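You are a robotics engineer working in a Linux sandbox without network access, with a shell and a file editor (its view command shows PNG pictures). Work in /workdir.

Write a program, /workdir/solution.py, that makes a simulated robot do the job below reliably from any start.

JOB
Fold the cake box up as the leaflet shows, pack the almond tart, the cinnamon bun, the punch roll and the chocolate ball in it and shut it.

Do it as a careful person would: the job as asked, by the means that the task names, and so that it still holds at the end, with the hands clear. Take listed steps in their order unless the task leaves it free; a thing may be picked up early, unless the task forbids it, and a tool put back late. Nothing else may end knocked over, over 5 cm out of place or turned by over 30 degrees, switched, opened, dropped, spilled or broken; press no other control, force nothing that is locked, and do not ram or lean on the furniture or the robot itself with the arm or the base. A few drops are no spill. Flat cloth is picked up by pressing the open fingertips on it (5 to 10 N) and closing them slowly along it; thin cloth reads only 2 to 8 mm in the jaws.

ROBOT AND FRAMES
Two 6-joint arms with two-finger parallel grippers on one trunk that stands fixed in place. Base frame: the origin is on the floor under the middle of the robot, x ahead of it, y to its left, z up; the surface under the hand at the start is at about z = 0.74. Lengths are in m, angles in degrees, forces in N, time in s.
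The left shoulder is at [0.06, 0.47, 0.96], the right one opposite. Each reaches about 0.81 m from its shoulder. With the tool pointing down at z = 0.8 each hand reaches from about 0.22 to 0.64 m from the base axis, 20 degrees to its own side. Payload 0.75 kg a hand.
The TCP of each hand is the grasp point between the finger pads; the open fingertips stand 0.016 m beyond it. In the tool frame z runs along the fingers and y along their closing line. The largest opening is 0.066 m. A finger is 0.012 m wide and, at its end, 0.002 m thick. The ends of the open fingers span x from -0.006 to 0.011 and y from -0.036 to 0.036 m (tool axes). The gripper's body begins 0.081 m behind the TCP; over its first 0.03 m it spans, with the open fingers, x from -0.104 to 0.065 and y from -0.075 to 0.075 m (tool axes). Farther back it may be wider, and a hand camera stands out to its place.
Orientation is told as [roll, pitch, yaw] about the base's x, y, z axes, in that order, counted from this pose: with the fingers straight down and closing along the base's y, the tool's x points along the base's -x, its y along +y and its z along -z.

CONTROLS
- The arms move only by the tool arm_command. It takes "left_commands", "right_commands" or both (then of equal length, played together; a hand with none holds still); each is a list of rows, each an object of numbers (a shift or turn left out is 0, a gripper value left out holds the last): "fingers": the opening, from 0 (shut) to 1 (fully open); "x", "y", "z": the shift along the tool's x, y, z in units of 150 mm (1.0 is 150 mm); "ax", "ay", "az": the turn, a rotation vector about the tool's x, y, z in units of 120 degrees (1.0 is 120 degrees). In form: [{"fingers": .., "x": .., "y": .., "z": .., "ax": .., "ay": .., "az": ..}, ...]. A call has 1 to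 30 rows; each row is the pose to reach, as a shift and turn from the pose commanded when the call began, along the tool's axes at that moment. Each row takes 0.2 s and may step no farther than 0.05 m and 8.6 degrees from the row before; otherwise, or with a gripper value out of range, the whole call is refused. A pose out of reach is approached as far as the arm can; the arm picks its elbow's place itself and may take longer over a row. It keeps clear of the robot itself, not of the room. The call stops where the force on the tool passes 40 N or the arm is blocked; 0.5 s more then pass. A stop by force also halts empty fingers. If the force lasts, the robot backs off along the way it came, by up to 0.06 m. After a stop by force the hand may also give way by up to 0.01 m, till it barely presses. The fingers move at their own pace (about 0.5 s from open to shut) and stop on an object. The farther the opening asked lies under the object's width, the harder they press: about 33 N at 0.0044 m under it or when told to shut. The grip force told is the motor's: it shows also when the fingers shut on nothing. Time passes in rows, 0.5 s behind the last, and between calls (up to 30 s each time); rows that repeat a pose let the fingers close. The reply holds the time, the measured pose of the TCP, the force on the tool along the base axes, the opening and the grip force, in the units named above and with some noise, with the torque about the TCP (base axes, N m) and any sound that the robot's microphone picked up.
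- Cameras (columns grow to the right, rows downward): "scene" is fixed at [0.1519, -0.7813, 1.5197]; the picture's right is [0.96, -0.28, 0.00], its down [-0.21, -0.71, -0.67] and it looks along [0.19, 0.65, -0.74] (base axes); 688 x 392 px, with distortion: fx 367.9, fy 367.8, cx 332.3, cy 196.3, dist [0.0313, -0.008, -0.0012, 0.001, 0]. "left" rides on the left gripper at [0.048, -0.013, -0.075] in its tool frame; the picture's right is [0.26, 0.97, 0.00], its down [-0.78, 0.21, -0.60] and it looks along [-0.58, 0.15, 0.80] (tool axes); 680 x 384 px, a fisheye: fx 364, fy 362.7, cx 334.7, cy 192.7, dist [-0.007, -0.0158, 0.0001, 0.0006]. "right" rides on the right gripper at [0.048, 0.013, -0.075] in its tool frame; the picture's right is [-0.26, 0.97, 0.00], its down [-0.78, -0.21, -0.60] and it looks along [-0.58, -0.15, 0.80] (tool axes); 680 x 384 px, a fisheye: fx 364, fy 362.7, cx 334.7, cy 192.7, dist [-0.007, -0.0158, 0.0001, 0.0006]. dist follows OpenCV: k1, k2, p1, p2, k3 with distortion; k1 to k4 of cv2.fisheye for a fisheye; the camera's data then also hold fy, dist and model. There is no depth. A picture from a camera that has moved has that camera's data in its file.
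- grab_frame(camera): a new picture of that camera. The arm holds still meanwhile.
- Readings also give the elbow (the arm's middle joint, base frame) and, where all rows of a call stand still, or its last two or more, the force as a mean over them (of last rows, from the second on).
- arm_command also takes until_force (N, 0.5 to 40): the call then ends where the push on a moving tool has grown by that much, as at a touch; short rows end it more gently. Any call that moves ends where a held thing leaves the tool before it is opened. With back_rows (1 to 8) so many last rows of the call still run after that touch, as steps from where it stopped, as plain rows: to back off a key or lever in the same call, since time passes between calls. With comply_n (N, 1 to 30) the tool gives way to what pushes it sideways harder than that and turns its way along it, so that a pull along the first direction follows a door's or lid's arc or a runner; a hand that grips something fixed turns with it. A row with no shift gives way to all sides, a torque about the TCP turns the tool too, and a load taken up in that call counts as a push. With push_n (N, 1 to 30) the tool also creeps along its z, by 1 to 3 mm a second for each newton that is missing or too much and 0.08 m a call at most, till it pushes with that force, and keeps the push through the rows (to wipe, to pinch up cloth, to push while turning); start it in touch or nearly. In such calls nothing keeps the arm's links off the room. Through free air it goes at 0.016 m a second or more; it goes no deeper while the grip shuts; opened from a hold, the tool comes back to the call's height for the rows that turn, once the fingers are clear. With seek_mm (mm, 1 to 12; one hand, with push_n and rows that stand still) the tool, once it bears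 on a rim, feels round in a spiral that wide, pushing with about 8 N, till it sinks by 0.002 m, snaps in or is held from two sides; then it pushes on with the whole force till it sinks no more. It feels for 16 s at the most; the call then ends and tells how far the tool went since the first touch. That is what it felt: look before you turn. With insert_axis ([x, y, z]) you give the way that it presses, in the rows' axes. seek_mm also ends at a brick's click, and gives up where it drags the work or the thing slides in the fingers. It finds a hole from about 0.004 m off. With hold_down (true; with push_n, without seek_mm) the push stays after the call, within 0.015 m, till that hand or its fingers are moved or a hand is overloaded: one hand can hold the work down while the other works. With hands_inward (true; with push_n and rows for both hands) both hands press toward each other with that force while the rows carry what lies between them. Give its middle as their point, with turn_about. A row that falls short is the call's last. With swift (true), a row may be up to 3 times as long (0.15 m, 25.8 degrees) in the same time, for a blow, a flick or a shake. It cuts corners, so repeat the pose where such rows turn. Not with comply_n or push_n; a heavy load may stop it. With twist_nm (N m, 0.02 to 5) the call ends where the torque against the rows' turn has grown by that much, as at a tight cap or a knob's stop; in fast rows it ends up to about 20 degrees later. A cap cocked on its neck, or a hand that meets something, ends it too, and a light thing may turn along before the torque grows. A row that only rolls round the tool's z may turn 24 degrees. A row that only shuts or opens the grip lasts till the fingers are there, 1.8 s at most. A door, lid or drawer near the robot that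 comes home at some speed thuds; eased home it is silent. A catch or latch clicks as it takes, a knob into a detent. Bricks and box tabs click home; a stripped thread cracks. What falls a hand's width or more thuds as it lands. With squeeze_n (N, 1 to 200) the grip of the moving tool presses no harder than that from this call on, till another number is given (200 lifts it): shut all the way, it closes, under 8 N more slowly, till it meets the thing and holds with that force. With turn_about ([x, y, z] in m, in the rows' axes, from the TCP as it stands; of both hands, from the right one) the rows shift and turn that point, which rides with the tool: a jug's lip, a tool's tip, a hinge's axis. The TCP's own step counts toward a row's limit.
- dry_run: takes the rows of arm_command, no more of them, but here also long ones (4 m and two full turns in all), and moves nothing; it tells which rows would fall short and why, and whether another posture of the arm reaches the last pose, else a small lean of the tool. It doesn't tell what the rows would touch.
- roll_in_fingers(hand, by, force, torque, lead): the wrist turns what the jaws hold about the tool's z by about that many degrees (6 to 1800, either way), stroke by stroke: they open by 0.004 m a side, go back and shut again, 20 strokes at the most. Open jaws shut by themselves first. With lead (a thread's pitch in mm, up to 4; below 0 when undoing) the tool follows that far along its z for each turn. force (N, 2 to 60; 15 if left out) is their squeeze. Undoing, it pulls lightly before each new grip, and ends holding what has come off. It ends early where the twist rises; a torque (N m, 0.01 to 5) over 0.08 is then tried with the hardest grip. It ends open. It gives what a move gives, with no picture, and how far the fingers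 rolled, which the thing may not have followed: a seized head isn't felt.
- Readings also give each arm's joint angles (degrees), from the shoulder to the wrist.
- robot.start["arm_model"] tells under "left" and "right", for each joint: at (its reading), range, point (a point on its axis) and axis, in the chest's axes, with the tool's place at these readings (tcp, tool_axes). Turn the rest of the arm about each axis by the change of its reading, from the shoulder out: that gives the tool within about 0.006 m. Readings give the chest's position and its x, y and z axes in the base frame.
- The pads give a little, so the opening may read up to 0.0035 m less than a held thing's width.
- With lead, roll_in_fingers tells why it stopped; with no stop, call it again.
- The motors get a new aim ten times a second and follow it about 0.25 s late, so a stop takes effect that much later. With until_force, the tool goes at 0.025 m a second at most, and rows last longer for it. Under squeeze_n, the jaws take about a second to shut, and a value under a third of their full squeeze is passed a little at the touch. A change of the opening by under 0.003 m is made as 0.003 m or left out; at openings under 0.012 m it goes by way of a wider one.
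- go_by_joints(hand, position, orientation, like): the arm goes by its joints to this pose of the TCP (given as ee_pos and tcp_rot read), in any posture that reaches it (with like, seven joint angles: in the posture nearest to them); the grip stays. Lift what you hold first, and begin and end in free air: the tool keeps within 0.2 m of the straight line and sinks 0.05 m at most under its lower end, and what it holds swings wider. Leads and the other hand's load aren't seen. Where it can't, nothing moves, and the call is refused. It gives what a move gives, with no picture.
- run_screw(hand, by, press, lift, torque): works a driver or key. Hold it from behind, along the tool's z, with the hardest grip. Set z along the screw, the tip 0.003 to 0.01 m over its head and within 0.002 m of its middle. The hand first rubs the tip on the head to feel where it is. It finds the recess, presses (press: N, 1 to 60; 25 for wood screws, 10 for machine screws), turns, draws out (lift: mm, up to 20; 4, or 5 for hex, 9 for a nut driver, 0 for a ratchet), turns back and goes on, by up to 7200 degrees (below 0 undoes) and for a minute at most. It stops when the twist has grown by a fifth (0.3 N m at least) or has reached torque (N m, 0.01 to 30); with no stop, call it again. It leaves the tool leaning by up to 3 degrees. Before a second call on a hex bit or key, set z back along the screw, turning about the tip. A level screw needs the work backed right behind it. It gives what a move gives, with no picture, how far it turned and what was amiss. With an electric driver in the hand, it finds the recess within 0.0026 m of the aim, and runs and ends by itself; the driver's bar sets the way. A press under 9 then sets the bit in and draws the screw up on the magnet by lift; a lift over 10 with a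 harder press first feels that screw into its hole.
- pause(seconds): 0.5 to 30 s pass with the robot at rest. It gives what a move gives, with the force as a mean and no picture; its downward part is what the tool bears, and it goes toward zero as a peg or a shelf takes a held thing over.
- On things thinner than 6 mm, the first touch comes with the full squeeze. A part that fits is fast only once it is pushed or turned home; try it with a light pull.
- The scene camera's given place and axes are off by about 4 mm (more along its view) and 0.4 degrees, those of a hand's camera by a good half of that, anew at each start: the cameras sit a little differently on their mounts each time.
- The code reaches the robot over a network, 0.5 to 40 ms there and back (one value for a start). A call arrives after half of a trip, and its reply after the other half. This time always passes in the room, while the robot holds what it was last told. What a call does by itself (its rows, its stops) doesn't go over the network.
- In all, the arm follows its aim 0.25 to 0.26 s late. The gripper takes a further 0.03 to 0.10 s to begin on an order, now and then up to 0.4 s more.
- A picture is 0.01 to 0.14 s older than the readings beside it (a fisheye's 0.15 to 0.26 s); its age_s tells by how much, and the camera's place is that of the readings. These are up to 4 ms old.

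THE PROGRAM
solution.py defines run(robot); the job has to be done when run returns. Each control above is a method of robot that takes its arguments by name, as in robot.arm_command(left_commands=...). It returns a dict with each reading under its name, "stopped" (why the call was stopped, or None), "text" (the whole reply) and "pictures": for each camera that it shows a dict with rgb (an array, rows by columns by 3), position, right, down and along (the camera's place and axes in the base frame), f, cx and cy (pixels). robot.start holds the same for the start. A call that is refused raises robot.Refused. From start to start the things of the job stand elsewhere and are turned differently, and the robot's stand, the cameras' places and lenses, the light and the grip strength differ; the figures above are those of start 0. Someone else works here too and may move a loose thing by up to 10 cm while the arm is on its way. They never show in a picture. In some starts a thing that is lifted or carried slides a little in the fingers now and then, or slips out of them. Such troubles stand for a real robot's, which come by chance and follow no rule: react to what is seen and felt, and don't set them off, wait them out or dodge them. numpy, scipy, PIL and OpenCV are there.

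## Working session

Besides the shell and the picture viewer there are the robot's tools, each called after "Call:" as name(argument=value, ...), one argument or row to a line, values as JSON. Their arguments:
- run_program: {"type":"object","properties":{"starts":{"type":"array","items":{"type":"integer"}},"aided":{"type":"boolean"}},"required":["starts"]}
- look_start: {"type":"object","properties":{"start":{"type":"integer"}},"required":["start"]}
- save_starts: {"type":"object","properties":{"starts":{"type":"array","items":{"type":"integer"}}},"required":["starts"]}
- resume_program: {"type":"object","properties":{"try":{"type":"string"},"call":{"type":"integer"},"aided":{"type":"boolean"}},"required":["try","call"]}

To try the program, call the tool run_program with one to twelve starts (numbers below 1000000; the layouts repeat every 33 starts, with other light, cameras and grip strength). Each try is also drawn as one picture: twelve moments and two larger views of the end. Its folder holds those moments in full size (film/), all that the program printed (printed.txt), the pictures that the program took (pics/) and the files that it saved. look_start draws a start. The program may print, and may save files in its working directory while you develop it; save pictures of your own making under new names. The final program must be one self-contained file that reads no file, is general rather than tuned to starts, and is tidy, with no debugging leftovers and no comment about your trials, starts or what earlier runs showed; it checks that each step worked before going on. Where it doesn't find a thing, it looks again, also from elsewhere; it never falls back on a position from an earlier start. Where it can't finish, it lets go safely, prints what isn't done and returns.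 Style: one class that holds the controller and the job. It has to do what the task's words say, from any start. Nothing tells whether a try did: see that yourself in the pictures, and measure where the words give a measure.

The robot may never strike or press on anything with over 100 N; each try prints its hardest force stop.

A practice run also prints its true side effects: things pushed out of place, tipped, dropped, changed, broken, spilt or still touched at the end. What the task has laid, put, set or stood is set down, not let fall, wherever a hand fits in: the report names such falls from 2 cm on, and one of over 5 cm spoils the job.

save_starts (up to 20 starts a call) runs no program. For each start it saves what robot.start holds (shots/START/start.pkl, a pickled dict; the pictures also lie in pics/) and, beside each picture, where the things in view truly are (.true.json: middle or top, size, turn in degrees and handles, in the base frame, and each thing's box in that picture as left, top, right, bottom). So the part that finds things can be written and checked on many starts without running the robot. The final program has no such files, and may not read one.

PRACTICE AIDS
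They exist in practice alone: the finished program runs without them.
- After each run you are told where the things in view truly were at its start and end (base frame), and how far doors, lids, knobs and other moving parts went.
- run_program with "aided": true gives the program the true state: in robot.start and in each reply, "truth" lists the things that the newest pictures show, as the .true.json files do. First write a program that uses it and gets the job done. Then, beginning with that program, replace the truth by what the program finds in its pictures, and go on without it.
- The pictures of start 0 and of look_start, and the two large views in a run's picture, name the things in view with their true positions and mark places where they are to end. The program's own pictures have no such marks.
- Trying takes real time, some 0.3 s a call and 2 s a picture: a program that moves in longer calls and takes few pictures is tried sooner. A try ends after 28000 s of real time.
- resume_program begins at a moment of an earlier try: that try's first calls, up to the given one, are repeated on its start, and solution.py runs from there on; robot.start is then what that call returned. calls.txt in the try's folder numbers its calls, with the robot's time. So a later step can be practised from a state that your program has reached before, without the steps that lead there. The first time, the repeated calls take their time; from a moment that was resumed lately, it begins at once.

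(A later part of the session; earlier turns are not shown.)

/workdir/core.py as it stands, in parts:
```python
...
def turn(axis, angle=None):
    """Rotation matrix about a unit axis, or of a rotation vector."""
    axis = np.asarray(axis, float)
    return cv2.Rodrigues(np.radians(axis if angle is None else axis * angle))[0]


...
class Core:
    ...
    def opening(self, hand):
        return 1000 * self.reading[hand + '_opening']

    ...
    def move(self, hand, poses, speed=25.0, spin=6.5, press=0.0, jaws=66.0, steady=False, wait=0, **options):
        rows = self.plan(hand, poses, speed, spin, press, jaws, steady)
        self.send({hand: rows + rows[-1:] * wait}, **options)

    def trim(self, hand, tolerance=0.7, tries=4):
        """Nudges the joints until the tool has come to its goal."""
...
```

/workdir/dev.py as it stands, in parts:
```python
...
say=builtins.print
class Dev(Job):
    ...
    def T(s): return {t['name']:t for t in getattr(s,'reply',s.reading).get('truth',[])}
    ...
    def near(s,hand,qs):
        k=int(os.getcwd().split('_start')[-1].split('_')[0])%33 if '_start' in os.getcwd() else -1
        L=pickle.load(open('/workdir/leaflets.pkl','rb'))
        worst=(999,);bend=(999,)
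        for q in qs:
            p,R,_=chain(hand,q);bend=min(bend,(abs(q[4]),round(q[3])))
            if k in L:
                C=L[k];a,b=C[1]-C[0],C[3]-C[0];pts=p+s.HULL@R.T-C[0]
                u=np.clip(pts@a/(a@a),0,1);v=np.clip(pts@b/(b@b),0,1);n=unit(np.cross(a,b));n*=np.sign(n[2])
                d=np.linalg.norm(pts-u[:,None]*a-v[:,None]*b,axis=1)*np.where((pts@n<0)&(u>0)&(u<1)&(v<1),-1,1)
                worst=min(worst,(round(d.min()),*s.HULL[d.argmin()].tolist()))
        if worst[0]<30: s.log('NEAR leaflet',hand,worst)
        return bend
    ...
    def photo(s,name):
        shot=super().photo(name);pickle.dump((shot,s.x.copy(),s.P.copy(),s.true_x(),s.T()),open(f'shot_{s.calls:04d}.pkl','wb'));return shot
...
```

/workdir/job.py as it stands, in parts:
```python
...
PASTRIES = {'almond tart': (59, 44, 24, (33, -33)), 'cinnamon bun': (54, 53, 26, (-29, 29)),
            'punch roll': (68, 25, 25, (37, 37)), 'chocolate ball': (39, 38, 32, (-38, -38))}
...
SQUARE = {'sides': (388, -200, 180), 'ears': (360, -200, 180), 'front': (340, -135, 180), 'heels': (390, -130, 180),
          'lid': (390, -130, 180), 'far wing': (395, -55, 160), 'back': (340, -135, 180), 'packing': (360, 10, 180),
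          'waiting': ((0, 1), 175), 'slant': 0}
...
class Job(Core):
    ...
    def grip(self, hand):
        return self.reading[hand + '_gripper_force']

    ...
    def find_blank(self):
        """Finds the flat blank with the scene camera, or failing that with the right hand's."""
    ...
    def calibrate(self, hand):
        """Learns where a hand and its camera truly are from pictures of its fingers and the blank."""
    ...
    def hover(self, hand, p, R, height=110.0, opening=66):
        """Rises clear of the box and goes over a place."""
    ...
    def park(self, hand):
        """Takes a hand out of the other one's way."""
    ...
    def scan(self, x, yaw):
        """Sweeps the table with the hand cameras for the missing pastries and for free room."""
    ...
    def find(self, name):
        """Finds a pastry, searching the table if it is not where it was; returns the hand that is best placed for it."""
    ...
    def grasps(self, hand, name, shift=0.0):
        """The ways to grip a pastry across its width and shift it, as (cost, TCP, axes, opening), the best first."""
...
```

Call:
run_program(
  starts=[29],
  aided=true,
)

```text
start 29: the program ran to its end; ended at 64 s after 145 calls; force stops 0; side effects: none; picture: runs/086_start29/film.png
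truly, at the start (base frame, m): cake box middle [0.393, -0.247, 0.741], turned -138.0 degrees; almond tart middle [0.36, 0.287, 0.752], turned 19.0 degrees; cake box inside top [0.394, -0.248, 0.742], turned -138.0 degrees; cinnamon bun middle [0.499, 0.107, 0.753], turned -168.0 degrees; punch roll middle [0.389, 0.065, 0.752], turned 123.0 degrees; chocolate ball middle [0.328, 0.191, 0.756], turned -5.0 degrees; cake box left front ear middle [0.398, -0.089, 0.741], turned to -0.0 degrees (shut 90.0, open 0.0); cake box wall top middle [0.298, -0.141, 0.741], turned to -0.0 degrees (shut 90.0, open 0.0); cake box inner wall middle [0.28, -0.12, 0.741], turned to -0.0 degrees (shut 90.0, open 0.0); cake box front wall middle [0.317, -0.162, 0.741], turned to -0.0 degrees (shut 90.0, open 0.0); cake box left side middle [0.475, -0.173, 0.741], turned to -0.0 degrees (shut 90.0, open 0.0); cake box right front ear middle [0.236, -0.235, 0.741], turned to -0.0 degrees (shut 90.0, open 0.0); cake box right side middle [0.312, -0.32, 0.741], turned to -0.0 degrees (shut 90.0, open 0.0); cake box left back ear middle [0.549, -0.257, 0.741], turned to 0.0 degrees (shut 90.0, open 0.0); cake box back wall middle [0.469, -0.331, 0.741], turned to -0.0 degrees (shut 90.0, open 0.0); cake box right back ear middle [0.387, -0.403, 0.741], turned to 0.0 degrees (shut 90.0, open 0.0)
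truly, at the end (base frame, m): cake box middle [0.393, -0.247, 0.741], turned -138.0 degrees; almond tart middle [0.36, 0.287, 0.752], turned 19.0 degrees; cake box inside top [0.394, -0.248, 0.742], turned -138.0 degrees; cinnamon bun middle [0.499, 0.107, 0.753], turned -168.0 degrees; punch roll middle [0.387, 0.068, 0.753], turned 123.0 degrees; chocolate ball middle [0.328, 0.191, 0.756], turned -5.0 degrees; cake box left front ear middle [0.398, -0.089, 0.741], turned to -0.0 degrees (shut 90.0, open 0.0); cake box inner wall middle [0.28, -0.12, 0.741], turned to -0.0 degrees (shut 90.0, open 0.0); cake box wall top middle [0.298, -0.141, 0.741], turned to -0.0 degrees (shut 90.0, open 0.0); cake box front wall middle [0.317, -0.162, 0.741], turned to -0.0 degrees (shut 90.0, open 0.0); cake box left side middle [0.475, -0.173, 0.741], turned to -0.0 degrees (shut 90.0, open 0.0); cake box right side middle [0.312, -0.32, 0.741], turned to -0.0 degrees (shut 90.0, open 0.0); cake box right back ear middle [0.387, -0.403, 0.741], turned to 0.0 degrees (shut 90.0, open 0.0); cake box right front ear middle [0.236, -0.235, 0.741], turned to -0.0 degrees (shut 90.0, open 0.0); cake box left back ear middle [0.549, -0.257, 0.741], turned to 0.0 degrees (shut 90.0, open 0.0); cake box back wall middle [0.469, -0.331, 0.741], turned to -0.0 degrees (shut 90.0, open 0.0)
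truly, parts that move: cake box left front ear turns from 90 (shut) to 0 (open) degrees: -0 at the start, -0 to -0 on the way, -0 at the end; cake box wall top turns from 90 (shut) to 0 (open) degrees: -0 at the start, -0 to -0 on the way, -0 at the end; cake box inner wall turns from 90 (shut) to 0 (open) degrees: -0 at the start, -0 to -0 on the way, -0 at the end; cake box front wall turns from 90 (shut) to 0 (open) degrees: -0 at the start, -0 to -0 on the way, -0 at the end; cake box left side turns from 90 (shut) to 0 (open) degrees: -0 at the start, -0 to -0 on the way, -0 at the end; cake box right front ear turns from 90 (shut) to 0 (open) degrees: -0 at the start, -0 to -0 on the way, -0 at the end; cake box right side turns from 90 (shut) to 0 (open) degrees: -0 at the start, -0 to -0 on the way, -0 at the end; cake box left back ear turns from 90 (shut) to 0 (open) degrees: 0 at the start, 0 to 0 on the way, 0 at the end
1.0 0.00:31.2/0.1 0.00:31.2/0.1 0.00:31.2/0.1 0.00:31.2/0.1 0.00:31.2/0.1 0.00:31.2/0.1 0.00:31.2/0.1 0.00:31.2/0.1 0.00:31.2/0.1 0.00:31.2/0.1 0.00:31.2/0.1 0.00:31.2/0.1 0.00:31.2/0.1 0.00:31.2/0.1 0.00:31.2/0.1 0.00:31.2/0.1 0.00:31.2/0.1 0.00:31.2/0.1 0.00:31.2/0.1 0.00:31.2/0.1 0.00:31.2/0.1 0.00:31.2/0.1 0.00:31.2/0.1 0.00:31.2/0.1 0.00:31.2/0.1 0.00:31.2/0.1 0.00:31.2/0.1 0.00:31.2/0.1 0.00:31.2/0.1 0.00:31.2/0.1
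2.0 0.00:22.4/8.0 0.00:22.4/8.0 0.00:22.4/8.0 0.00:22.4/8.0 0.00:22.4/8.0 0.00:22.4/8.0 0.00:22.4/8.0 0.00:22.4/8.0 0.00:22.4/8.0 0.00:22.4/8.0 0.00:22.4/8.0 0.00:22.4/8.0 0.00:22.4/8.0 0.00:22.4/8.0 0.00:22.4/8.0 0.00:22.4/8.0 0.00:22.4/8.0 0.00:22.4/8.0 0.00:22.4/8.0 0.00:22.4/8.0 0.00:22.4/8.0 0.00:22.4/8.0 0.00:22.4/8.0 0.00:22.4/8.0 0.00:22.4/8.0 0.00:22.4/8.0 0.00:22.4/8.0 0.00:22.4/8.0 0.00:22.4/8.0 0.00:22.4/8.0
3.2 0.00:18.4/2.5 0.00:18.4/2.5 0.00:18.4/2.5 0.00:18.4/2.5 0.00:18.4/2.5 0.00:18.4/2.5 0.00:18.4/2.5 0.00:18.4/2.5 0.00:18.4/2.5 0.00:18.4/2.5 0.00:18.4/2.5 0.00:18.4/2.5 0.00:18.4/2.5 0.00:18.4/2.5 0.00:18.4/2.5 0.00:18.4/2.5 0.00:18.4/2.5 0.00:18.4/2.5 0.00:18.4/2.5 0.00:18.4/2.5 0.00:18.4/2.5 0.00:18.4/2.5 0.00:18.4/2.5 0.00:18.4/2.5 0.00:18.4/2.5 0.00:18.4/2.5 0.00:18.4/2.5 0.00:18.4/2.5 0.00:18.4/2.5 0.00:18.4/2.5
```

```bash
cd /workdir && cat > solution.py <<'E'
import sys;sys.path.insert(0,'/workdir')
from dev import *
import time
def run(robot):
    s=Dev(robot);s.find_blank();s.park('right');s.calibrate('left');s.scan(400,90);s.layout=SQUARE
    for name in ('punch roll','cinnamon bun','almond tart'):
        hand=s.find(name);_,p,R,gap=s.grasps(hand,name)[0]
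        s.hover(hand,p+90*R[:,2]/R[2,2],R);s.move(hand,[(p+45*R[:,2]/R[2,2],R,gap),(p-6*R[:,2],R,gap),(p,R,gap)],wait=1);s.trim(hand,2,1)
        rd=lambda:f"{s.opening(hand):.1f}/{s.grip(hand)}"
        out=[]
        for g in np.arange(PASTRIES[name][1]+1,10,-0.6):
            s.move(hand,[(p,R,g+3.2)],steady=True,wait=1,squeeze_n=200);s.move(hand,[(p,R,g)],steady=True,wait=1);out.append(f'{g:.1f}>'+rd())
            if s.grip(hand)>2.5: break
        say(name,'stairs',*out[-8:]);out=[]
        for _ in range(3): s.move(hand,[(p,R,0)],steady=True,squeeze_n=3.2);out.append(rd())
        say(' then hold',*out);s.move(hand,[(p,R,gap)],steady=True,wait=4)
        for sq in (1.0,1.0,1.0,2.0,2.0,2.0,3.2,3.2,3.2):
            out=[]
            for q,w in ((sq,0),(sq,0),(sq,1),(3.2,1),(3.2,1)):
                s.move(hand,[(p,R,0)],steady=True,wait=w,squeeze_n=q);out.append(rd())
            say(' ',sq,*out)
            s.move(hand,[(p,R,gap)],steady=True,wait=4)
        s.move(hand,[(p+60*EZ,R,gap)],squeeze_n=200)
E
```

```text
(no output)
```

Call:
run_program(
  starts=[29,24],
  aided=true,
)

```text
start 29: the program ran to its end; ended at 415 s after 375 calls; force stops 0; side effects: punch roll broken; picture: runs/087_start29/film.png
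truly, at the start (base frame, m): cake box middle [0.393, -0.247, 0.741], turned -138.0 degrees; almond tart middle [0.36, 0.287, 0.752], turned 19.0 degrees; cake box inside top [0.394, -0.248, 0.742], turned -138.0 degrees; cinnamon bun middle [0.499, 0.107, 0.753], turned -168.0 degrees; punch roll middle [0.389, 0.065, 0.752], turned 123.0 degrees; chocolate ball middle [0.328, 0.191, 0.756], turned -5.0 degrees; cake box left front ear middle [0.398, -0.089, 0.741], turned to -0.0 degrees (shut 90.0, open 0.0); cake box wall top middle [0.298, -0.141, 0.741], turned to -0.0 degrees (shut 90.0, open 0.0); cake box inner wall middle [0.28, -0.12, 0.741], turned to -0.0 degrees (shut 90.0, open 0.0); cake box front wall middle [0.317, -0.162, 0.741], turned to -0.0 degrees (shut 90.0, open 0.0); cake box left side middle [0.475, -0.173, 0.741], turned to -0.0 degrees (shut 90.0, open 0.0); cake box right front ear middle [0.236, -0.235, 0.741], turned to -0.0 degrees (shut 90.0, open 0.0); cake box right side middle [0.312, -0.32, 0.741], turned to -0.0 degrees (shut 90.0, open 0.0); cake box left back ear middle [0.549, -0.257, 0.741], turned to 0.0 degrees (shut 90.0, open 0.0); cake box back wall middle [0.469, -0.331, 0.741], turned to -0.0 degrees (shut 90.0, open 0.0); cake box right back ear middle [0.387, -0.403, 0.741], turned to 0.0 degrees (shut 90.0, open 0.0)
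truly, at the end (base frame, m): cake box middle [0.393, -0.247, 0.741], turned -138.0 degrees; almond tart middle [0.362, 0.285, 0.752], turned 26.0 degrees; cake box inside top [0.394, -0.248, 0.742], turned -138.0 degrees; cinnamon bun middle [0.501, 0.111, 0.753], turned -169.0 degrees; punch roll middle [0.386, 0.071, 0.753], turned 123.0 degrees; chocolate ball middle [0.328, 0.191, 0.756], turned -5.0 degrees; cake box right side middle [0.312, -0.32, 0.741], turned to -0.0 degrees (shut 90.0, open 0.0); cake box right back ear middle [0.387, -0.403, 0.741], turned to 0.0 degrees (shut 90.0, open 0.0); cake box right front ear middle [0.236, -0.235, 0.741], turned to -0.0 degrees (shut 90.0, open 0.0); cake box back wall middle [0.469, -0.331, 0.741], turned to -0.0 degrees (shut 90.0, open 0.0); cake box right lid wing middle [0.47, -0.482, 0.741], turned to 0.0 degrees (shut 90.0, open 0.0); cake box left front ear middle [0.398, -0.089, 0.741], turned to -0.0 degrees (shut 90.0, open 0.0); cake box front wall middle [0.317, -0.162, 0.741], turned to -0.0 degrees (shut 90.0, open 0.0); cake box lid middle [0.542, -0.412, 0.741], turned to 0.0 degrees (shut 90.0, open 0.0); cake box wall top middle [0.298, -0.141, 0.741], turned to -0.0 degrees (shut 90.0, open 0.0); cake box inner wall middle [0.28, -0.12, 0.741], turned to -0.0 degrees (shut 90.0, open 0.0)
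truly, parts that move: cake box left front ear turns from 90 (shut) to 0 (open) degrees: -0 at the start, -0 to -0 on the way, -0 at the end; cake box wall top turns from 90 (shut) to 0 (open) degrees: -0 at the start, -0 to -0 on the way, -0 at the end; cake box inner wall turns from 90 (shut) to 0 (open) degrees: -0 at the start, -0 to -0 on the way, -0 at the end; cake box front wall turns from 90 (shut) to 0 (open) degrees: -0 at the start, -0 to -0 on the way, -0 at the end; cake box left side turns from 90 (shut) to 0 (open) degrees: -0 at the start, -0 to -0 on the way, -0 at the end; cake box right front ear turns from 90 (shut) to 0 (open) degrees: -0 at the start, -0 to -0 on the way, -0 at the end; cake box right side turns from 90 (shut) to 0 (open) degrees: -0 at the start, -0 to -0 on the way, -0 at the end; cake box left back ear turns from 90 (shut) to 0 (open) degrees: 0 at the start, 0 to 0 on the way, 0 at the end
punch roll stairs 18.2>18.0/0.3 17.6>18.0/0.2 17.0>17.2/0.3 16.4>16.6/1.0 15.8>16.0/1.8 15.2>15.6/1.6 14.6>15.4/2.4 14.0>14.4/4.4
 then hold 14.4/4.1 14.4/4.9 14.4/4.6
  1.0 16.6/1.7 16.6/0.8 16.6/1.3 14.6/3.4 14.6/4.0
  1.0 16.8/1.2 16.8/0.3 16.8/0.8 14.4/3.9 14.4/3.8
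  1.0 16.8/1.3 16.8/0.5 16.8/0.8 13.2/9.8 13.6/4.5
  2.0 15.2/1.7 15.2/1.8 15.0/1.9 13.6/4.1 13.6/3.8
  2.0 14.0/1.9 14.0/3.7 14.0/3.8 14.0/2.9 14.0/3.8
  2.0 13.2/1.8 13.8/4.1 13.6/3.7 13.6/4.0 13.6/3.7
  3.2 14.6/2.7 14.6/2.6 14.6/1.7 14.6/3.1 14.6/2.1
  3.2 14.6/2.1 14.6/2.5 14.6/2.3 14.6/2.7 14.6/2.4
  3.2 14.6/1.7 14.6/3.1 14.6/2.6 14.6/3.2 14.6/1.8
cinnamon bun stairs 52.2>52.4/0.0 51.6>51.4/0.3 51.0>49.4/2.4 50.4>50.6/1.3 49.8>49.8/1.7 49.2>49.2/2.2 48.6>48.8/2.4 48.0>47.2/2.7
 then hold 47.2/1.4 47.2/2.1 47.2/1.8
  1.0 49.8/1.1 49.8/1.0 49.8/0.7 45.6/2.6 45.6/2.8
  1.0 50.8/0.6 50.2/0.8 50.0/0.7 44.8/1.5 45.4/2.8
  1.0 51.2/0.6 46.0/0.2 44.2/3.8 44.4/4.1 44.4/3.8
  2.0 49.6/6.9 45.0/1.0 44.4/3.2 44.4/3.3 44.4/3.5
  2.0 49.8/1.5 45.6/1.3 44.8/3.2 44.8/3.4 44.8/3.6
  2.0 49.2/8.7 48.8/1.0 48.8/1.1 48.8/1.2 48.8/1.2
  3.2 45.2/0.7 45.2/3.2 45.2/3.5 45.2/3.5 45.2/3.4
  3.2 49.2/1.7 49.0/1.2 49.0/1.0 49.0/1.2 49.0/1.3
  3.2 45.8/7.8 45.6/3.5 45.6/3.1 45.6/3.6 45.6/3.5
almond tart stairs 39.0>37.6/2.0 38.4>38.0/1.2 37.8>36.8/2.3 37.2>37.6/0.8 36.6>37.2/1.9 36.0>36.4/2.3 35.4>35.6/1.5 34.8>34.0/2.8
 then hold 34.0/3.5 34.0/3.5 34.0/3.5
  1.0 37.2/6.0 35.8/1.9 35.8/1.8 35.6/1.9 35.6/1.6
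  1.0 38.0/0.8 38.0/0.7 38.0/0.7 34.4/4.7 34.0/2.8
  1.0 36.4/3.9 35.8/2.2 35.8/2.2 35.8/1.7 35.8/2.4
  2.0 36.6/7.4 33.6/9.5 33.8/3.7 33.8/3.7 33.8/4.0
  2.0 37.2/3.2 36.6/1.9 36.6/1.8 36.6/1.5 36.6/1.8
  2.0 36.4/8.0 32.2/0.9 33.2/4.2 33.2/3.8 33.2/4.5
  3.2 36.8/2.0 35.2/2.6 35.2/2.8 35.2/2.4 35.2/2.1
  3.2 33.4/9.2 32.2/5.0 32.4/5.5 32.4/5.5 32.4/5.7
  3.2 36.8/9.3 31.6/7.5 32.2/5.6 32.8/4.9 32.8/5.1

start 24: the program ran to its end; ended at 387 s after 357 calls; force stops 0; side effects: none; picture: runs/087_start24/film.png
truly, at the start (base frame, m): cake box middle [0.452, -0.161, 0.741], turned 175.0 degrees; almond tart middle [0.332, 0.276, 0.752], turned 85.0 degrees; cake box inside top [0.452, -0.162, 0.742], turned 175.0 degrees; cinnamon bun middle [0.475, 0.135, 0.753], turned 3.0 degrees; punch roll middle [0.357, 0.163, 0.752], turned 149.0 degrees; chocolate ball middle [0.412, 0.229, 0.756], turned 78.0 degrees; cake box right front ear middle [0.354, -0.037, 0.741], turned to -0.0 degrees (shut 90.0, open 0.0); cake box right side middle [0.343, -0.151, 0.741], turned to -0.0 degrees (shut 90.0, open 0.0); cake box front wall middle [0.462, -0.048, 0.741], turned to -0.0 degrees (shut 90.0, open 0.0); cake box wall top middle [0.465, -0.02, 0.741], turned to -0.0 degrees (shut 90.0, open 0.0); cake box inner wall middle [0.467, 0.008, 0.741], turned to -0.0 degrees (shut 90.0, open 0.0); cake box right back ear middle [0.333, -0.263, 0.741], turned to 0.0 degrees (shut 90.0, open 0.0); cake box back wall middle [0.442, -0.273, 0.741], turned to -0.0 degrees (shut 90.0, open 0.0); cake box left front ear middle [0.571, -0.057, 0.741], turned to -0.0 degrees (shut 90.0, open 0.0); cake box left side middle [0.561, -0.171, 0.741],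 turned to -0.0 degrees (shut 90.0, open 0.0); cake box right lid wing middle [0.331, -0.377, 0.741], turned to 0.0 degrees (shut 90.0, open 0.0)
truly, at the end (base frame, m): cake box middle [0.452, -0.161, 0.741], turned 175.0 degrees; almond tart middle [0.335, 0.28, 0.752], turned 84.0 degrees; cake box inside top [0.452, -0.162, 0.742], turned 175.0 degrees; cinnamon bun middle [0.478, 0.135, 0.753], turned 1.0 degrees; punch roll middle [0.357, 0.17, 0.753], turned 150.0 degrees; chocolate ball middle [0.412, 0.229, 0.756], turned 78.0 degrees; cake box inner wall middle [0.467, 0.008, 0.741], turned to -0.0 degrees (shut 90.0, open 0.0); cake box right lid wing middle [0.331, -0.377, 0.741], turned to 0.0 degrees (shut 90.0, open 0.0); cake box right front ear middle [0.354, -0.037, 0.741], turned to -0.0 degrees (shut 90.0, open 0.0); cake box wall top middle [0.465, -0.02, 0.741], turned to -0.0 degrees (shut 90.0, open 0.0); cake box lid middle [0.432, -0.382, 0.741], turned to 0.0 degrees (shut 90.0, open 0.0); cake box right back ear middle [0.333, -0.263, 0.741], turned to 0.0 degrees (shut 90.0, open 0.0); cake box lid flap middle [0.422, -0.487, 0.741], turned to 0.0 degrees (shut 90.0, open 0.0); cake box front wall middle [0.462, -0.048, 0.741], turned to -0.0 degrees (shut 90.0, open 0.0); cake box back wall middle [0.442, -0.273, 0.741], turned to -0.0 degrees (shut 90.0, open 0.0); cake box left lid wing middle [0.532, -0.395, 0.741], turned to 0.0 degrees (shut 90.0, open 0.0)
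truly, parts that move: cake box right front ear turns from 90 (shut) to 0 (open) degrees: -0 at the start, -0 to -0 on the way, -0 at the end; cake box right side turns from 90 (shut) to 0 (open) degrees: -0 at the start, -0 to -0 on the way, -0 at the end; cake box front wall turns from 90 (shut) to 0 (open) degrees: -0 at the start, -0 to -0 on the way, -0 at the end; cake box wall top turns from 90 (shut) to 0 (open) degrees: -0 at the start, -0 to -0 on the way, -0 at the end; cake box inner wall turns from 90 (shut) to 0 (open) degrees: -0 at the start, -0 to -0 on the way, -0 at the end; cake box right back ear turns from 90 (shut) to 0 (open) degrees: 0 at the start, 0 to 0 on the way, 0 at the end; cake box back wall turns from 90 (shut) to 0 (open) degrees: -0 at the start, -0 to -0 on the way, -0 at the end; cake box left front ear turns from 90 (shut) to 0 (open) degrees: -0 at the start, -0 to -0 on the way, -0 at the end
punch roll stairs 24.8>24.5/0.2 24.2>24.5/0.0 23.6>23.8/0.9 23.0>23.1/0.7 22.4>22.4/1.5 21.8>21.7/1.0 21.2>21.3/1.9 20.6>21.0/2.9
 then hold 21.0/2.4 21.0/2.1 21.0/1.5
  1.0 22.7/1.4 22.7/0.8 22.7/1.2 19.2/3.6 19.2/3.5
  1.0 21.7/1.1 21.7/1.1 21.7/1.1 19.2/3.9 18.9/3.1
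  1.0 21.3/0.8 21.3/2.1 21.3/1.5 18.9/3.5 18.9/3.5
  2.0 20.6/2.1 20.3/2.0 20.3/1.8 19.2/3.0 19.2/2.4
  2.0 20.3/1.5 20.3/2.2 20.3/1.4 19.9/1.4 19.9/2.4
  2.0 20.6/1.7 20.6/1.7 20.6/1.6 17.8/3.1 18.2/3.7
  3.2 19.9/2.2 17.8/10.2 18.2/3.8 18.2/4.2 18.2/4.3
  3.2 19.9/2.6 19.9/1.9 19.9/2.2 19.9/1.8 19.9/1.8
  3.2 19.2/3.3 19.2/2.8 19.2/2.5 19.2/2.3 19.2/2.7
cinnamon bun stairs 51.0>51.4/0.0 50.4>50.4/0.7 49.8>49.7/1.1 49.2>49.3/0.4 48.6>48.6/1.8 48.0>48.3/2.1 47.4>47.9/1.9 46.8>47.3/8.9
 then hold 46.2/1.6 46.2/2.4 46.2/1.9
  1.0 46.9/1.7 46.9/1.7 46.9/1.5 46.9/1.8 46.9/1.8
  1.0 47.3/2.1 47.3/1.7 47.3/1.5 47.3/1.6 47.3/1.3
  1.0 46.5/1.9 46.9/1.9 46.9/1.7 45.1/3.0 45.1/2.9
  2.0 48.6/2.0 44.8/8.1 43.7/3.5 43.7/3.9 43.7/4.3
  2.0 48.6/8.3 44.4/3.3 44.4/3.3 44.4/3.9 44.4/4.1
  2.0 48.6/1.5 45.1/0.5 45.1/2.6 45.1/2.7 45.1/2.0
  3.2 48.6/1.8 45.1/1.7 45.5/2.6 45.5/2.5 45.5/2.5
  3.2 47.6/10.2 43.4/8.1 43.7/3.8 43.7/3.6 43.7/3.2
  3.2 46.5/8.4 46.2/1.8 46.2/2.8 46.2/2.1 46.2/2.7
almond tart stairs 39.0>39.2/0.0 38.4>38.5/0.4 37.8>38.1/1.1 37.2>37.4/1.3 36.6>36.7/1.7 36.0>36.4/1.9 35.4>35.3/2.5 34.8>34.7/2.6
 then hold 34.7/3.9 34.7/3.4 34.7/3.2
  1.0 39.2/0.2 35.3/3.0 35.3/2.5 35.3/2.8 35.3/2.4
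  1.0 37.8/0.1 35.3/2.9 35.3/2.4 35.3/2.3 35.3/1.6
  1.0 39.2/0.9 33.9/10.4 33.6/3.4 33.6/4.1 33.6/4.1
  2.0 36.7/5.3 35.7/2.1 35.7/1.2 35.7/2.6 35.7/1.0
  2.0 38.1/6.3 35.7/2.6 35.7/2.2 35.7/2.0 35.7/2.0
  2.0 35.0/4.1 34.7/3.0 34.7/2.5 34.7/2.7 34.7/2.6
  3.2 37.4/2.4 34.3/2.1 34.3/3.2 34.3/2.9 34.3/3.4
  3.2 37.1/2.6 35.0/2.3 35.0/2.7 35.0/2.5 35.0/2.4
  3.2 35.3/6.6 34.7/2.8 34.7/2.7 34.7/2.7 34.7/3.1
```

```bash
cd /workdir && cat > solution.py <<'E'
import sys;sys.path.insert(0,'/workdir')
from dev import *
import time
def run(robot):
    s=Dev(robot);s.find_blank();s.park('right');s.calibrate('left');s.scan(400,90);s.layout=SQUARE
    for name,n in (('punch roll',6),('cinnamon bun',2),('almond tart',2),('chocolate ball',2)):
        hand=s.find(name);_,p,R,gap=s.grasps(hand,name)[0]
        s.hover(hand,p+90*R[:,2]/R[2,2],R);s.move(hand,[(p+45*R[:,2]/R[2,2],R,gap),(p-6*R[:,2],R,gap),(p,R,gap)],wait=1);s.trim(hand,2,1)
        rd=lambda:f"{s.opening(hand):.1f}/{s.grip(hand)}"
        for sq in (1.7,)*n:
            out=[]
            for w in (0,0,0,2):
                s.move(hand,[(p,R,0)],steady=True,wait=w,squeeze_n=sq);out.append(rd())
            try:
                s.move(hand,[(p+60*EZ,R,0),(p+60*EZ,turn(EZ,40)@R,0),(p+40*EZ,R,0)],wait=1,again=0);out.append('up '+rd());s.photo(hand);t=s.T().get(name,{});out.append(str((t.get('centre'),t.get('tilt'))))
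                s.move(hand,[(p+8*EZ,R,0)],wait=1);s.move(hand,[(p,R,0)],speed=5,wait=1)
            except Stopped as e: out.append(str(e)[:60])
            say(name[:5],sq,*out)
            s.move(hand,[(p,R,gap)],steady=True,wait=4)
        s.move(hand,[(p+60*EZ,R,gap)],squeeze_n=200)
E
```

```text
(no output)
```

Call:
run_program(
  starts=[29,19],
  aided=true,
)

```text
start 29: the program ran to its end; ended at 262 s after 240 calls; force stops 0; side effects: punch roll broken; picture: runs/088_start29/film.png
truly, at the start (base frame, m): cake box middle [0.393, -0.247, 0.741], turned -138.0 degrees; almond tart middle [0.36, 0.287, 0.752], turned 19.0 degrees; cake box inside top [0.394, -0.248, 0.742], turned -138.0 degrees; cinnamon bun middle [0.499, 0.107, 0.753], turned -168.0 degrees; punch roll middle [0.389, 0.065, 0.752], turned 123.0 degrees; chocolate ball middle [0.328, 0.191, 0.756], turned -5.0 degrees; cake box left front ear middle [0.398, -0.089, 0.741], turned to -0.0 degrees (shut 90.0, open 0.0); cake box wall top middle [0.298, -0.141, 0.741], turned to -0.0 degrees (shut 90.0, open 0.0); cake box inner wall middle [0.28, -0.12, 0.741], turned to -0.0 degrees (shut 90.0, open 0.0); cake box front wall middle [0.317, -0.162, 0.741], turned to -0.0 degrees (shut 90.0, open 0.0); cake box left side middle [0.475, -0.173, 0.741], turned to -0.0 degrees (shut 90.0, open 0.0); cake box right front ear middle [0.236, -0.235, 0.741], turned to -0.0 degrees (shut 90.0, open 0.0); cake box right side middle [0.312, -0.32, 0.741], turned to -0.0 degrees (shut 90.0, open 0.0); cake box left back ear middle [0.549, -0.257, 0.741], turned to 0.0 degrees (shut 90.0, open 0.0); cake box back wall middle [0.469, -0.331, 0.741], turned to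 -0.0 degrees (shut 90.0, open 0.0); cake box right back ear middle [0.387, -0.403, 0.741], turned to 0.0 degrees (shut 90.0, open 0.0)
truly, at the end (base frame, m): cake box middle [0.393, -0.247, 0.741], turned -138.0 degrees; almond tart middle [0.357, 0.289, 0.752], turned 18.0 degrees; cake box inside top [0.394, -0.248, 0.742], turned -138.0 degrees; cinnamon bun middle [0.511, 0.017, 0.753], turned -166.0 degrees; punch roll middle [0.395, 0.059, 0.748], turned 124.0 degrees; chocolate ball middle [0.328, 0.194, 0.756], turned -4.0 degrees; cake box left front ear middle [0.398, -0.089, 0.741], turned to -0.0 degrees (shut 90.0, open 0.0); cake box right side middle [0.312, -0.32, 0.741], turned to -0.0 degrees (shut 90.0, open 0.0); cake box right back ear middle [0.387, -0.403, 0.741], turned to 0.0 degrees (shut 90.0, open 0.0); cake box inner wall middle [0.28, -0.12, 0.741], turned to -0.0 degrees (shut 90.0, open 0.0); cake box wall top middle [0.298, -0.141, 0.741], turned to -0.0 degrees (shut 90.0, open 0.0); cake box right front ear middle [0.236, -0.235, 0.741], turned to -0.0 degrees (shut 90.0, open 0.0); cake box back wall middle [0.469, -0.331, 0.741], turned to -0.0 degrees (shut 90.0, open 0.0); cake box right lid wing middle [0.47, -0.482, 0.741], turned to 0.0 degrees (shut 90.0, open 0.0); cake box front wall middle [0.317, -0.162, 0.741], turned to -0.0 degrees (shut 90.0, open 0.0); cake box lid middle [0.542, -0.412, 0.741], turned to 0.0 degrees (shut 90.0, open 0.0)
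truly, parts that move: cake box left front ear turns from 90 (shut) to 0 (open) degrees: -0 at the start, -0 to -0 on the way, -0 at the end; cake box wall top turns from 90 (shut) to 0 (open) degrees: -0 at the start, -0 to -0 on the way, -0 at the end; cake box inner wall turns from 90 (shut) to 0 (open) degrees: -0 at the start, -0 to -0 on the way, -0 at the end; cake box front wall turns from 90 (shut) to 0 (open) degrees: -0 at the start, -0 to -0 on the way, -0 at the end; cake box left side turns from 90 (shut) to 0 (open) degrees: -0 at the start, -0 to -0 on the way, -0 at the end; cake box right front ear turns from 90 (shut) to 0 (open) degrees: -0 at the start, -0 to -0 on the way, -0 at the end; cake box right side turns from 90 (shut) to 0 (open) degrees: -0 at the start, -0 to -0 on the way, -0 at the end; cake box left back ear turns from 90 (shut) to 0 (open) degrees: 0 at the start, 0 to 0 on the way, 0 at the end
punch 1.7 37.2/0.1 23.2/3.0 17.4/0.6 17.2/4.3 up 17.2/3.8 ([0.389, 0.066, 0.792], 0)
punch 1.7 19.6/0.8 19.6/1.2 19.6/1.0 19.6/1.4 up 17.2/3.9 ([0.39, 0.065, 0.792], 0)
punch 1.7 29.6/1.8 29.6/1.1 29.6/2.4 29.6/1.5 up 0.0/4.2 ([0.391, 0.064, 0.753], 0)
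punch 1.7 0.0/14.2 0.0/14.5 0.0/14.5 0.0/14.3 up 0.0/13.9 ([0.392, 0.063, 0.749], 0)
punch 1.7 0.0/18.4 0.0/19.0 0.0/19.0 0.0/19.2 up 0.0/19.1 ([0.393, 0.062, 0.749], 0)
punch 1.7 0.0/21.9 0.0/22.5 0.0/21.9 0.0/22.0 up 0.0/21.7 ([0.394, 0.06, 0.748], 0)
cinna 1.7 0.0/9.2 0.0/9.2 0.0/9.0 0.0/9.2 up 0.0/9.7 ([0.511, 0.017, 0.753], 0)
cinna 1.7 36.4/2.6 36.4/1.9 36.4/2.2 36.4/2.0 up 0.0/0.0 ([0.511, 0.017, 0.753], 0)
almon 1.7 48.0/0.1 39.8/2.4 35.2/10.9 34.2/3.1 up 34.4/4.2 ([0.357, 0.289, 0.792], 0)
almon 1.7 37.6/7.6 36.0/2.7 36.0/2.6 36.0/2.4 up 36.0/2.0 ([0.356, 0.289, 0.793], 0)
choco 1.7 44.0/0.0 38.2/1.1 38.2/0.7 38.2/0.7 up 38.2/1.0 ([0.328, 0.192, 0.793], 0)
choco 1.7 37.6/3.4 37.6/3.2 37.6/3.0 37.6/3.8 up 37.6/3.9 ([0.329, 0.192, 0.796], 0)

start 19: the program ran to its end; ended at 245 s after 237 calls; force stops 0; side effects: none; picture: runs/088_start19/film.png
truly, at the start (base frame, m): cake box middle [0.378, -0.213, 0.741], turned 161.0 degrees; almond tart middle [0.426, 0.063, 0.752], turned -112.0 degrees; cake box inside top [0.377, -0.214, 0.742], turned 161.0 degrees; cinnamon bun middle [0.553, 0.28, 0.753], turned 152.0 degrees; punch roll middle [0.42, 0.176, 0.752], turned 12.0 degrees; chocolate ball middle [0.564, -0.063, 0.756], turned 116.0 degrees; cake box right side middle [0.274, -0.177, 0.741], turned to -0.0 degrees (shut 90.0, open 0.0); cake box back wall middle [0.341, -0.319, 0.741], turned to -0.0 degrees (shut 90.0, open 0.0); cake box front wall middle [0.415, -0.106, 0.741], turned to -0.0 degrees (shut 90.0, open 0.0); cake box right back ear middle [0.238, -0.283, 0.741], turned to 0.0 degrees (shut 90.0, open 0.0); cake box left side middle [0.481, -0.248, 0.741], turned to -0.0 degrees (shut 90.0, open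 0.0); cake box right front ear middle [0.312, -0.069, 0.741], turned to -0.0 degrees (shut 90.0, open 0.0); cake box wall top middle [0.424, -0.079, 0.741], turned to -0.0 degrees (shut 90.0, open 0.0); cake box left back ear middle [0.444, -0.355, 0.741], turned to 0.0 degrees (shut 90.0, open 0.0); cake box inner wall middle [0.433, -0.052, 0.741], turned to -0.0 degrees (shut 90.0, open 0.0); cake box left front ear middle [0.518, -0.141, 0.741], turned to -0.0 degrees (shut 90.0, open 0.0)
truly, at the end (base frame, m): cake box middle [0.378, -0.213, 0.741], turned 161.0 degrees; almond tart middle [0.427, 0.064, 0.752], turned -111.0 degrees; cake box inside top [0.377, -0.214, 0.742], turned 161.0 degrees; cinnamon bun middle [0.556, 0.277, 0.753], turned 150.0 degrees; punch roll middle [0.424, 0.181, 0.753], turned 9.0 degrees; chocolate ball middle [0.573, -0.076, 0.756], turned 112.0 degrees; cake box left front ear middle [0.518, -0.141, 0.741], turned to -0.0 degrees (shut 90.0, open 0.0); cake box inner wall middle [0.433, -0.052, 0.741], turned to -0.0 degrees (shut 90.0, open 0.0); cake box wall top middle [0.424, -0.079, 0.741], turned to -0.0 degrees (shut 90.0, open 0.0); cake box leaflet middle [0.744, -0.128, 0.873], turned -84.0 degrees; cake box front wall middle [0.415, -0.106, 0.741], turned to -0.0 degrees (shut 90.0, open 0.0); cake box left side middle [0.481, -0.248, 0.741], turned to -0.0 degrees (shut 90.0, open 0.0); cake box right front ear middle [0.312, -0.069, 0.741], turned to -0.0 degrees (shut 90.0, open 0.0); cake box left back ear middle [0.444, -0.355, 0.741], turned to 0.0 degrees (shut 90.0, open 0.0); cake box right side middle [0.274, -0.177, 0.741], turned to -0.0 degrees (shut 90.0, open 0.0); cake box back wall middle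 [0.341, -0.319, 0.741], turned to -0.0 degrees (shut 90.0, open 0.0)
truly, parts that move: cake box right side turns from 90 (shut) to 0 (open) degrees: -0 at the start, -0 to -0 on the way, -0 at the end; cake box back wall turns from 90 (shut) to 0 (open) degrees: -0 at the start, -0 to -0 on the way, -0 at the end; cake box front wall turns from 90 (shut) to 0 (open) degrees: -0 at the start, -0 to -0 on the way, -0 at the end; cake box right back ear turns from 90 (shut) to 0 (open) degrees: 0 at the start, 0 to 0 on the way, 0 at the end; cake box left side turns from 90 (shut) to 0 (open) degrees: -0 at the start, -0 to -0 on the way, -0 at the end; cake box right front ear turns from 90 (shut) to 0 (open) degrees: -0 at the start, -0 to -0 on the way, -0 at the end; cake box wall top turns from 90 (shut) to 0 (open) degrees: -0 at the start, -0 to -0 on the way, -0 at the end; cake box left back ear turns from 90 (shut) to 0 (open) degrees: 0 at the start, 0 to 0 on the way, 0 at the end
punch 1.7 32.1/0.2 22.8/5.1 21.3/1.4 21.3/1.4 up 21.3/1.2 ([0.421, 0.179, 0.794], 0)
punch 1.7 20.7/2.8 20.7/2.2 20.7/2.4 20.7/1.8 up 20.7/2.1 ([0.422, 0.18, 0.794], 0)
punch 1.7 22.2/0.4 22.2/0.6 22.2/0.8 22.2/1.0 up 20.1/3.3 ([0.422, 0.18, 0.793], 0)
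punch 1.7 21.9/7.2 19.8/3.1 19.9/3.3 19.9/3.2 up 19.9/3.5 ([0.423, 0.181, 0.794], 0)
punch 1.7 22.4/1.0 22.4/1.5 22.4/1.8 22.4/1.1 up 22.2/0.8 ([0.423, 0.182, 0.793], 0)
punch 1.7 21.5/1.3 21.7/1.9 21.7/1.2 21.7/1.8 up 21.7/1.3 ([0.424, 0.182, 0.793], 0)
cinna 1.7 44.5/1.1 44.3/2.6 44.3/2.4 44.3/2.5 up 44.3/2.4 ([0.552, 0.279, 0.792], 0)
cinna 1.7 49.0/1.3 45.6/9.3 43.3/7.4 43.7/2.7 up 43.7/3.5 ([0.554, 0.278, 0.793], 0)
almon 1.7 49.8/0.1 40.1/5.2 34.8/6.6 34.8/2.7 up 34.8/2.6 ([0.427, 0.065, 0.791], 0)
almon 1.7 37.6/8.0 34.6/2.7 34.6/2.1 34.6/2.3 up 34.6/2.7 ([0.427, 0.064, 0.794], 0)
choco 1.7 41.0/0.4 37.4/1.9 37.6/2.9 37.6/3.2 up 37.6/3.5 ([0.571, -0.077, 0.794], 0)
choco 1.7 37.6/3.4 37.6/2.8 37.6/2.2 37.6/3.2 up 37.6/2.6 ([0.571, -0.075, 0.794], 0)
```

```bash
cd /workdir && cat > solution.py <<'E'
import sys;sys.path.insert(0,'/workdir')
from dev import *
import time
def run(robot):
    s=Dev(robot);s.find_blank();s.park('right');s.calibrate('left');s.scan(400,90);s.layout=SQUARE
    for name,n in (('punch roll',5),):
        hand=s.find(name);_,p,R,gap=s.grasps(hand,name)[0];G=20.5
        s.hover(hand,p+90*R[:,2]/R[2,2],R);s.move(hand,[(p+45*R[:,2]/R[2,2],R,gap),(p-6*R[:,2],R,gap),(p,R,gap)],wait=1);s.trim(hand,2,1)
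        rd=lambda:f"{s.opening(hand):.1f}/{s.grip(hand)}"
        for sq in (3.0,)*n:
            out=[]
            try:
                for w in (9,2):
                    s.move(hand,[(p,R,G)],steady=True,wait=w,squeeze_n=sq,again=0);out.append(rd())
                s.move(hand,[(p+60*EZ,R,G),(p+60*EZ,turn(EZ,40)@R,G),(p+40*EZ,R,G)],wait=1,again=0);out.append('up '+rd());s.photo(hand);t=s.T().get(name,{});out.append(str((t.get('centre'),t.get('size'))))
                s.move(hand,[(p+8*EZ,R,G)],wait=1)
            except Stopped as e: out.append(str(e)[:60]+rd())
            s.move(hand,[(p,R,G)],speed=5,wait=1)
            say(name[:5],sq,*out)
            s.move(hand,[(p,R,gap)],steady=True,wait=4)
        s.move(hand,[(p+60*EZ,R,gap)],squeeze_n=200)
    s.park('left');s.photo('left')
E
```

```text
(no output)
```

Call:
run_program(
  starts=[29,24],
  aided=true,
)

```text
start 29: the program ran to its end; ended at 106 s after 83 calls; force stops 0; side effects: punch roll broken; picture: runs/089_start29/film.png
truly, at the start (base frame, m): cake box middle [0.393, -0.247, 0.741], turned -138.0 degrees; almond tart middle [0.36, 0.287, 0.752], turned 19.0 degrees; cake box inside top [0.394, -0.248, 0.742], turned -138.0 degrees; cinnamon bun middle [0.499, 0.107, 0.753], turned -168.0 degrees; punch roll middle [0.389, 0.065, 0.752], turned 123.0 degrees; chocolate ball middle [0.328, 0.191, 0.756], turned -5.0 degrees; cake box left front ear middle [0.398, -0.089, 0.741], turned to -0.0 degrees (shut 90.0, open 0.0); cake box wall top middle [0.298, -0.141, 0.741], turned to -0.0 degrees (shut 90.0, open 0.0); cake box inner wall middle [0.28, -0.12, 0.741], turned to -0.0 degrees (shut 90.0, open 0.0); cake box front wall middle [0.317, -0.162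, 0.741], turned to -0.0 degrees (shut 90.0, open 0.0); cake box left side middle [0.475, -0.173, 0.741], turned to -0.0 degrees (shut 90.0, open 0.0); cake box right front ear middle [0.236, -0.235, 0.741], turned to -0.0 degrees (shut 90.0, open 0.0); cake box right side middle [0.312, -0.32, 0.741], turned to -0.0 degrees (shut 90.0, open 0.0); cake box left back ear middle [0.549, -0.257, 0.741], turned to 0.0 degrees (shut 90.0, open 0.0); cake box back wall middle [0.469, -0.331, 0.741], turned to -0.0 degrees (shut 90.0, open 0.0); cake box right back ear middle [0.387, -0.403, 0.741], turned to 0.0 degrees (shut 90.0, open 0.0)
truly, at the end (base frame, m): cake box middle [0.393, -0.247, 0.741], turned -138.0 degrees; almond tart middle [0.36, 0.287, 0.752], turned 19.0 degrees; cake box inside top [0.394, -0.248, 0.742], turned -138.0 degrees; cinnamon bun middle [0.499, 0.107, 0.753], turned -168.0 degrees; punch roll middle [0.392, 0.065, 0.752], turned 124.0 degrees; chocolate ball middle [0.328, 0.191, 0.756], turned -5.0 degrees; cake box right side middle [0.312, -0.32, 0.741], turned to -0.0 degrees (shut 90.0, open 0.0); cake box right back ear middle [0.387, -0.403, 0.741], turned to 0.0 degrees (shut 90.0, open 0.0); cake box right front ear middle [0.236, -0.235, 0.741], turned to -0.0 degrees (shut 90.0, open 0.0); cake box back wall middle [0.469, -0.331, 0.741], turned to -0.0 degrees (shut 90.0, open 0.0); cake box right lid wing middle [0.47, -0.482, 0.741], turned to 0.0 degrees (shut 90.0, open 0.0); cake box front wall middle [0.317, -0.162, 0.741], turned to -0.0 degrees (shut 90.0, open 0.0); cake box lid middle [0.542, -0.412, 0.741], turned to 0.0 degrees (shut 90.0, open 0.0); cake box wall top middle [0.298, -0.141, 0.741], turned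 to -0.0 degrees (shut 90.0, open 0.0); cake box inner wall middle [0.28, -0.12, 0.741], turned to -0.0 degrees (shut 90.0, open 0.0); cake box left side middle [0.475, -0.173, 0.741], turned to -0.0 degrees (shut 90.0, open 0.0)
truly, parts that move: cake box left front ear turns from 90 (shut) to 0 (open) degrees: -0 at the start, -0 to -0 on the way, -0 at the end; cake box wall top turns from 90 (shut) to 0 (open) degrees: -0 at the start, -0 to -0 on the way, -0 at the end; cake box inner wall turns from 90 (shut) to 0 (open) degrees: -0 at the start, -0 to -0 on the way, -0 at the end; cake box front wall turns from 90 (shut) to 0 (open) degrees: -0 at the start, -0 to -0 on the way, -0 at the end; cake box left side turns from 90 (shut) to 0 (open) degrees: -0 at the start, -0 to -0 on the way, -0 at the end; cake box right front ear turns from 90 (shut) to 0 (open) degrees: -0 at the start, -0 to -0 on the way, -0 at the end; cake box right side turns from 90 (shut) to 0 (open) degrees: -0 at the start, -0 to -0 on the way, -0 at the end; cake box left back ear turns from 90 (shut) to 0 (open) degrees: 0 at the start, 0 to 0 on the way, 0 at the end
punch 3.0 stopped in row 4 (left hand): the held thing left the tool; 21.2/1.8
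punch 3.0 stopped in row 9 (left hand): the held thing left the tool; 20.8/0.1
punch 3.0 19.8/0.1 19.8/0.0 up 19.8/0.1 ([0.388, 0.063, 0.752], [0.068, 0.025, 0.025])
punch 3.0 19.2/0.3 19.2/0.0 up 19.2/0.3 ([0.39, 0.062, 0.79], [0.068, 0.025, 0.025])
punch 3.0 19.4/0.1 19.6/0.0 up 19.4/0.2 ([0.392, 0.065, 0.752], [0.068, 0.025, 0.025])

start 24: the program ran to its end; ended at 111 s after 86 calls; force stops 0; side effects: none; picture: runs/089_start24/film.png
truly, at the start (base frame, m): cake box middle [0.452, -0.161, 0.741], turned 175.0 degrees; almond tart middle [0.332, 0.276, 0.752], turned 85.0 degrees; cake box inside top [0.452, -0.162, 0.742], turned 175.0 degrees; cinnamon bun middle [0.475, 0.135, 0.753], turned 3.0 degrees; punch roll middle [0.357, 0.163, 0.752], turned 149.0 degrees; chocolate ball middle [0.412, 0.229, 0.756], turned 78.0 degrees; cake box right front ear middle [0.354, -0.037, 0.741], turned to -0.0 degrees (shut 90.0, open 0.0); cake box right side middle [0.343, -0.151, 0.741], turned to -0.0 degrees (shut 90.0, open 0.0); cake box front wall middle [0.462, -0.048, 0.741], turned to -0.0 degrees (shut 90.0, open 0.0); cake box wall top middle [0.465, -0.02, 0.741], turned to -0.0 degrees (shut 90.0, open 0.0); cake box inner wall middle [0.467, 0.008, 0.741], turned to -0.0 degrees (shut 90.0, open 0.0); cake box right back ear middle [0.333, -0.263, 0.741], turned to 0.0 degrees (shut 90.0, open 0.0); cake box back wall middle [0.442, -0.273, 0.741], turned to -0.0 degrees (shut 90.0, open 0.0); cake box left front ear middle [0.571, -0.057, 0.741], turned to -0.0 degrees (shut 90.0, open 0.0); cake box left side middle [0.561, -0.171, 0.741], turned to -0.0 degrees (shut 90.0, open 0.0); cake box right lid wing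 middle [0.331, -0.377, 0.741], turned to 0.0 degrees (shut 90.0, open 0.0)
truly, at the end (base frame, m): cake box middle [0.452, -0.161, 0.741], turned 175.0 degrees; almond tart middle [0.332, 0.276, 0.752], turned 85.0 degrees; cake box inside top [0.452, -0.162, 0.742], turned 175.0 degrees; cinnamon bun middle [0.475, 0.135, 0.753], turned 3.0 degrees; punch roll middle [0.354, 0.166, 0.753], turned 149.0 degrees; chocolate ball middle [0.412, 0.229, 0.756], turned 78.0 degrees; cake box right lid wing middle [0.331, -0.377, 0.741], turned to 0.0 degrees (shut 90.0, open 0.0); cake box lid middle [0.432, -0.382, 0.741], turned to 0.0 degrees (shut 90.0, open 0.0); cake box right back ear middle [0.333, -0.263, 0.741], turned to 0.0 degrees (shut 90.0, open 0.0); cake box lid flap middle [0.422, -0.487, 0.741], turned to 0.0 degrees (shut 90.0, open 0.0); cake box back wall middle [0.442, -0.273, 0.741], turned to -0.0 degrees (shut 90.0, open 0.0); cake box left lid wing middle [0.532, -0.395, 0.741], turned to 0.0 degrees (shut 90.0, open 0.0); cake box right side middle [0.343, -0.151, 0.741], turned to -0.0 degrees (shut 90.0, open 0.0); cake box left back ear middle [0.551, -0.283, 0.741], turned to 0.0 degrees (shut 90.0, open 0.0)
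truly, parts that move: cake box right front ear turns from 90 (shut) to 0 (open) degrees: -0 at the start, -0 to -0 on the way, -0 at the end; cake box right side turns from 90 (shut) to 0 (open) degrees: -0 at the start, -0 to -0 on the way, -0 at the end; cake box front wall turns from 90 (shut) to 0 (open) degrees: -0 at the start, -0 to -0 on the way, -0 at the end; cake box wall top turns from 90 (shut) to 0 (open) degrees: -0 at the start, -0 to -0 on the way, -0 at the end; cake box inner wall turns from 90 (shut) to 0 (open) degrees: -0 at the start, -0 to -0 on the way, -0 at the end; cake box right back ear turns from 90 (shut) to 0 (open) degrees: 0 at the start, 0 to 0 on the way, 0 at the end; cake box back wall turns from 90 (shut) to 0 (open) degrees: -0 at the start, -0 to -0 on the way, -0 at the end; cake box left front ear turns from 90 (shut) to 0 (open) degrees: -0 at the start, -0 to -0 on the way, -0 at the end
punch 3.0 20.6/0.8 21.3/2.2 up 21.3/2.1 ([0.355, 0.165, 0.792], [0.068, 0.025, 0.025])
punch 3.0 21.3/2.4 21.3/1.6 stopped in row 5 (left hand): the held thing left the tool; 20.6/1.8
punch 3.0 21.0/2.3 21.0/2.3 up 21.0/1.9 ([0.355, 0.165, 0.793], [0.068, 0.025, 0.025])
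punch 3.0 stopped in row 8 (left hand): the held thing left the tool; 21.0/2.5
punch 3.0 21.3/2.4 21.3/2.6 up 21.3/1.8 ([0.355, 0.167, 0.79], [0.068, 0.025, 0.025])
```

```bash
cd /workdir && sed -i 's/G=20.5/G=0/; s/(3.0,)\*n/(1.0,)*n/' solution.py
```

```text
(no output)
```

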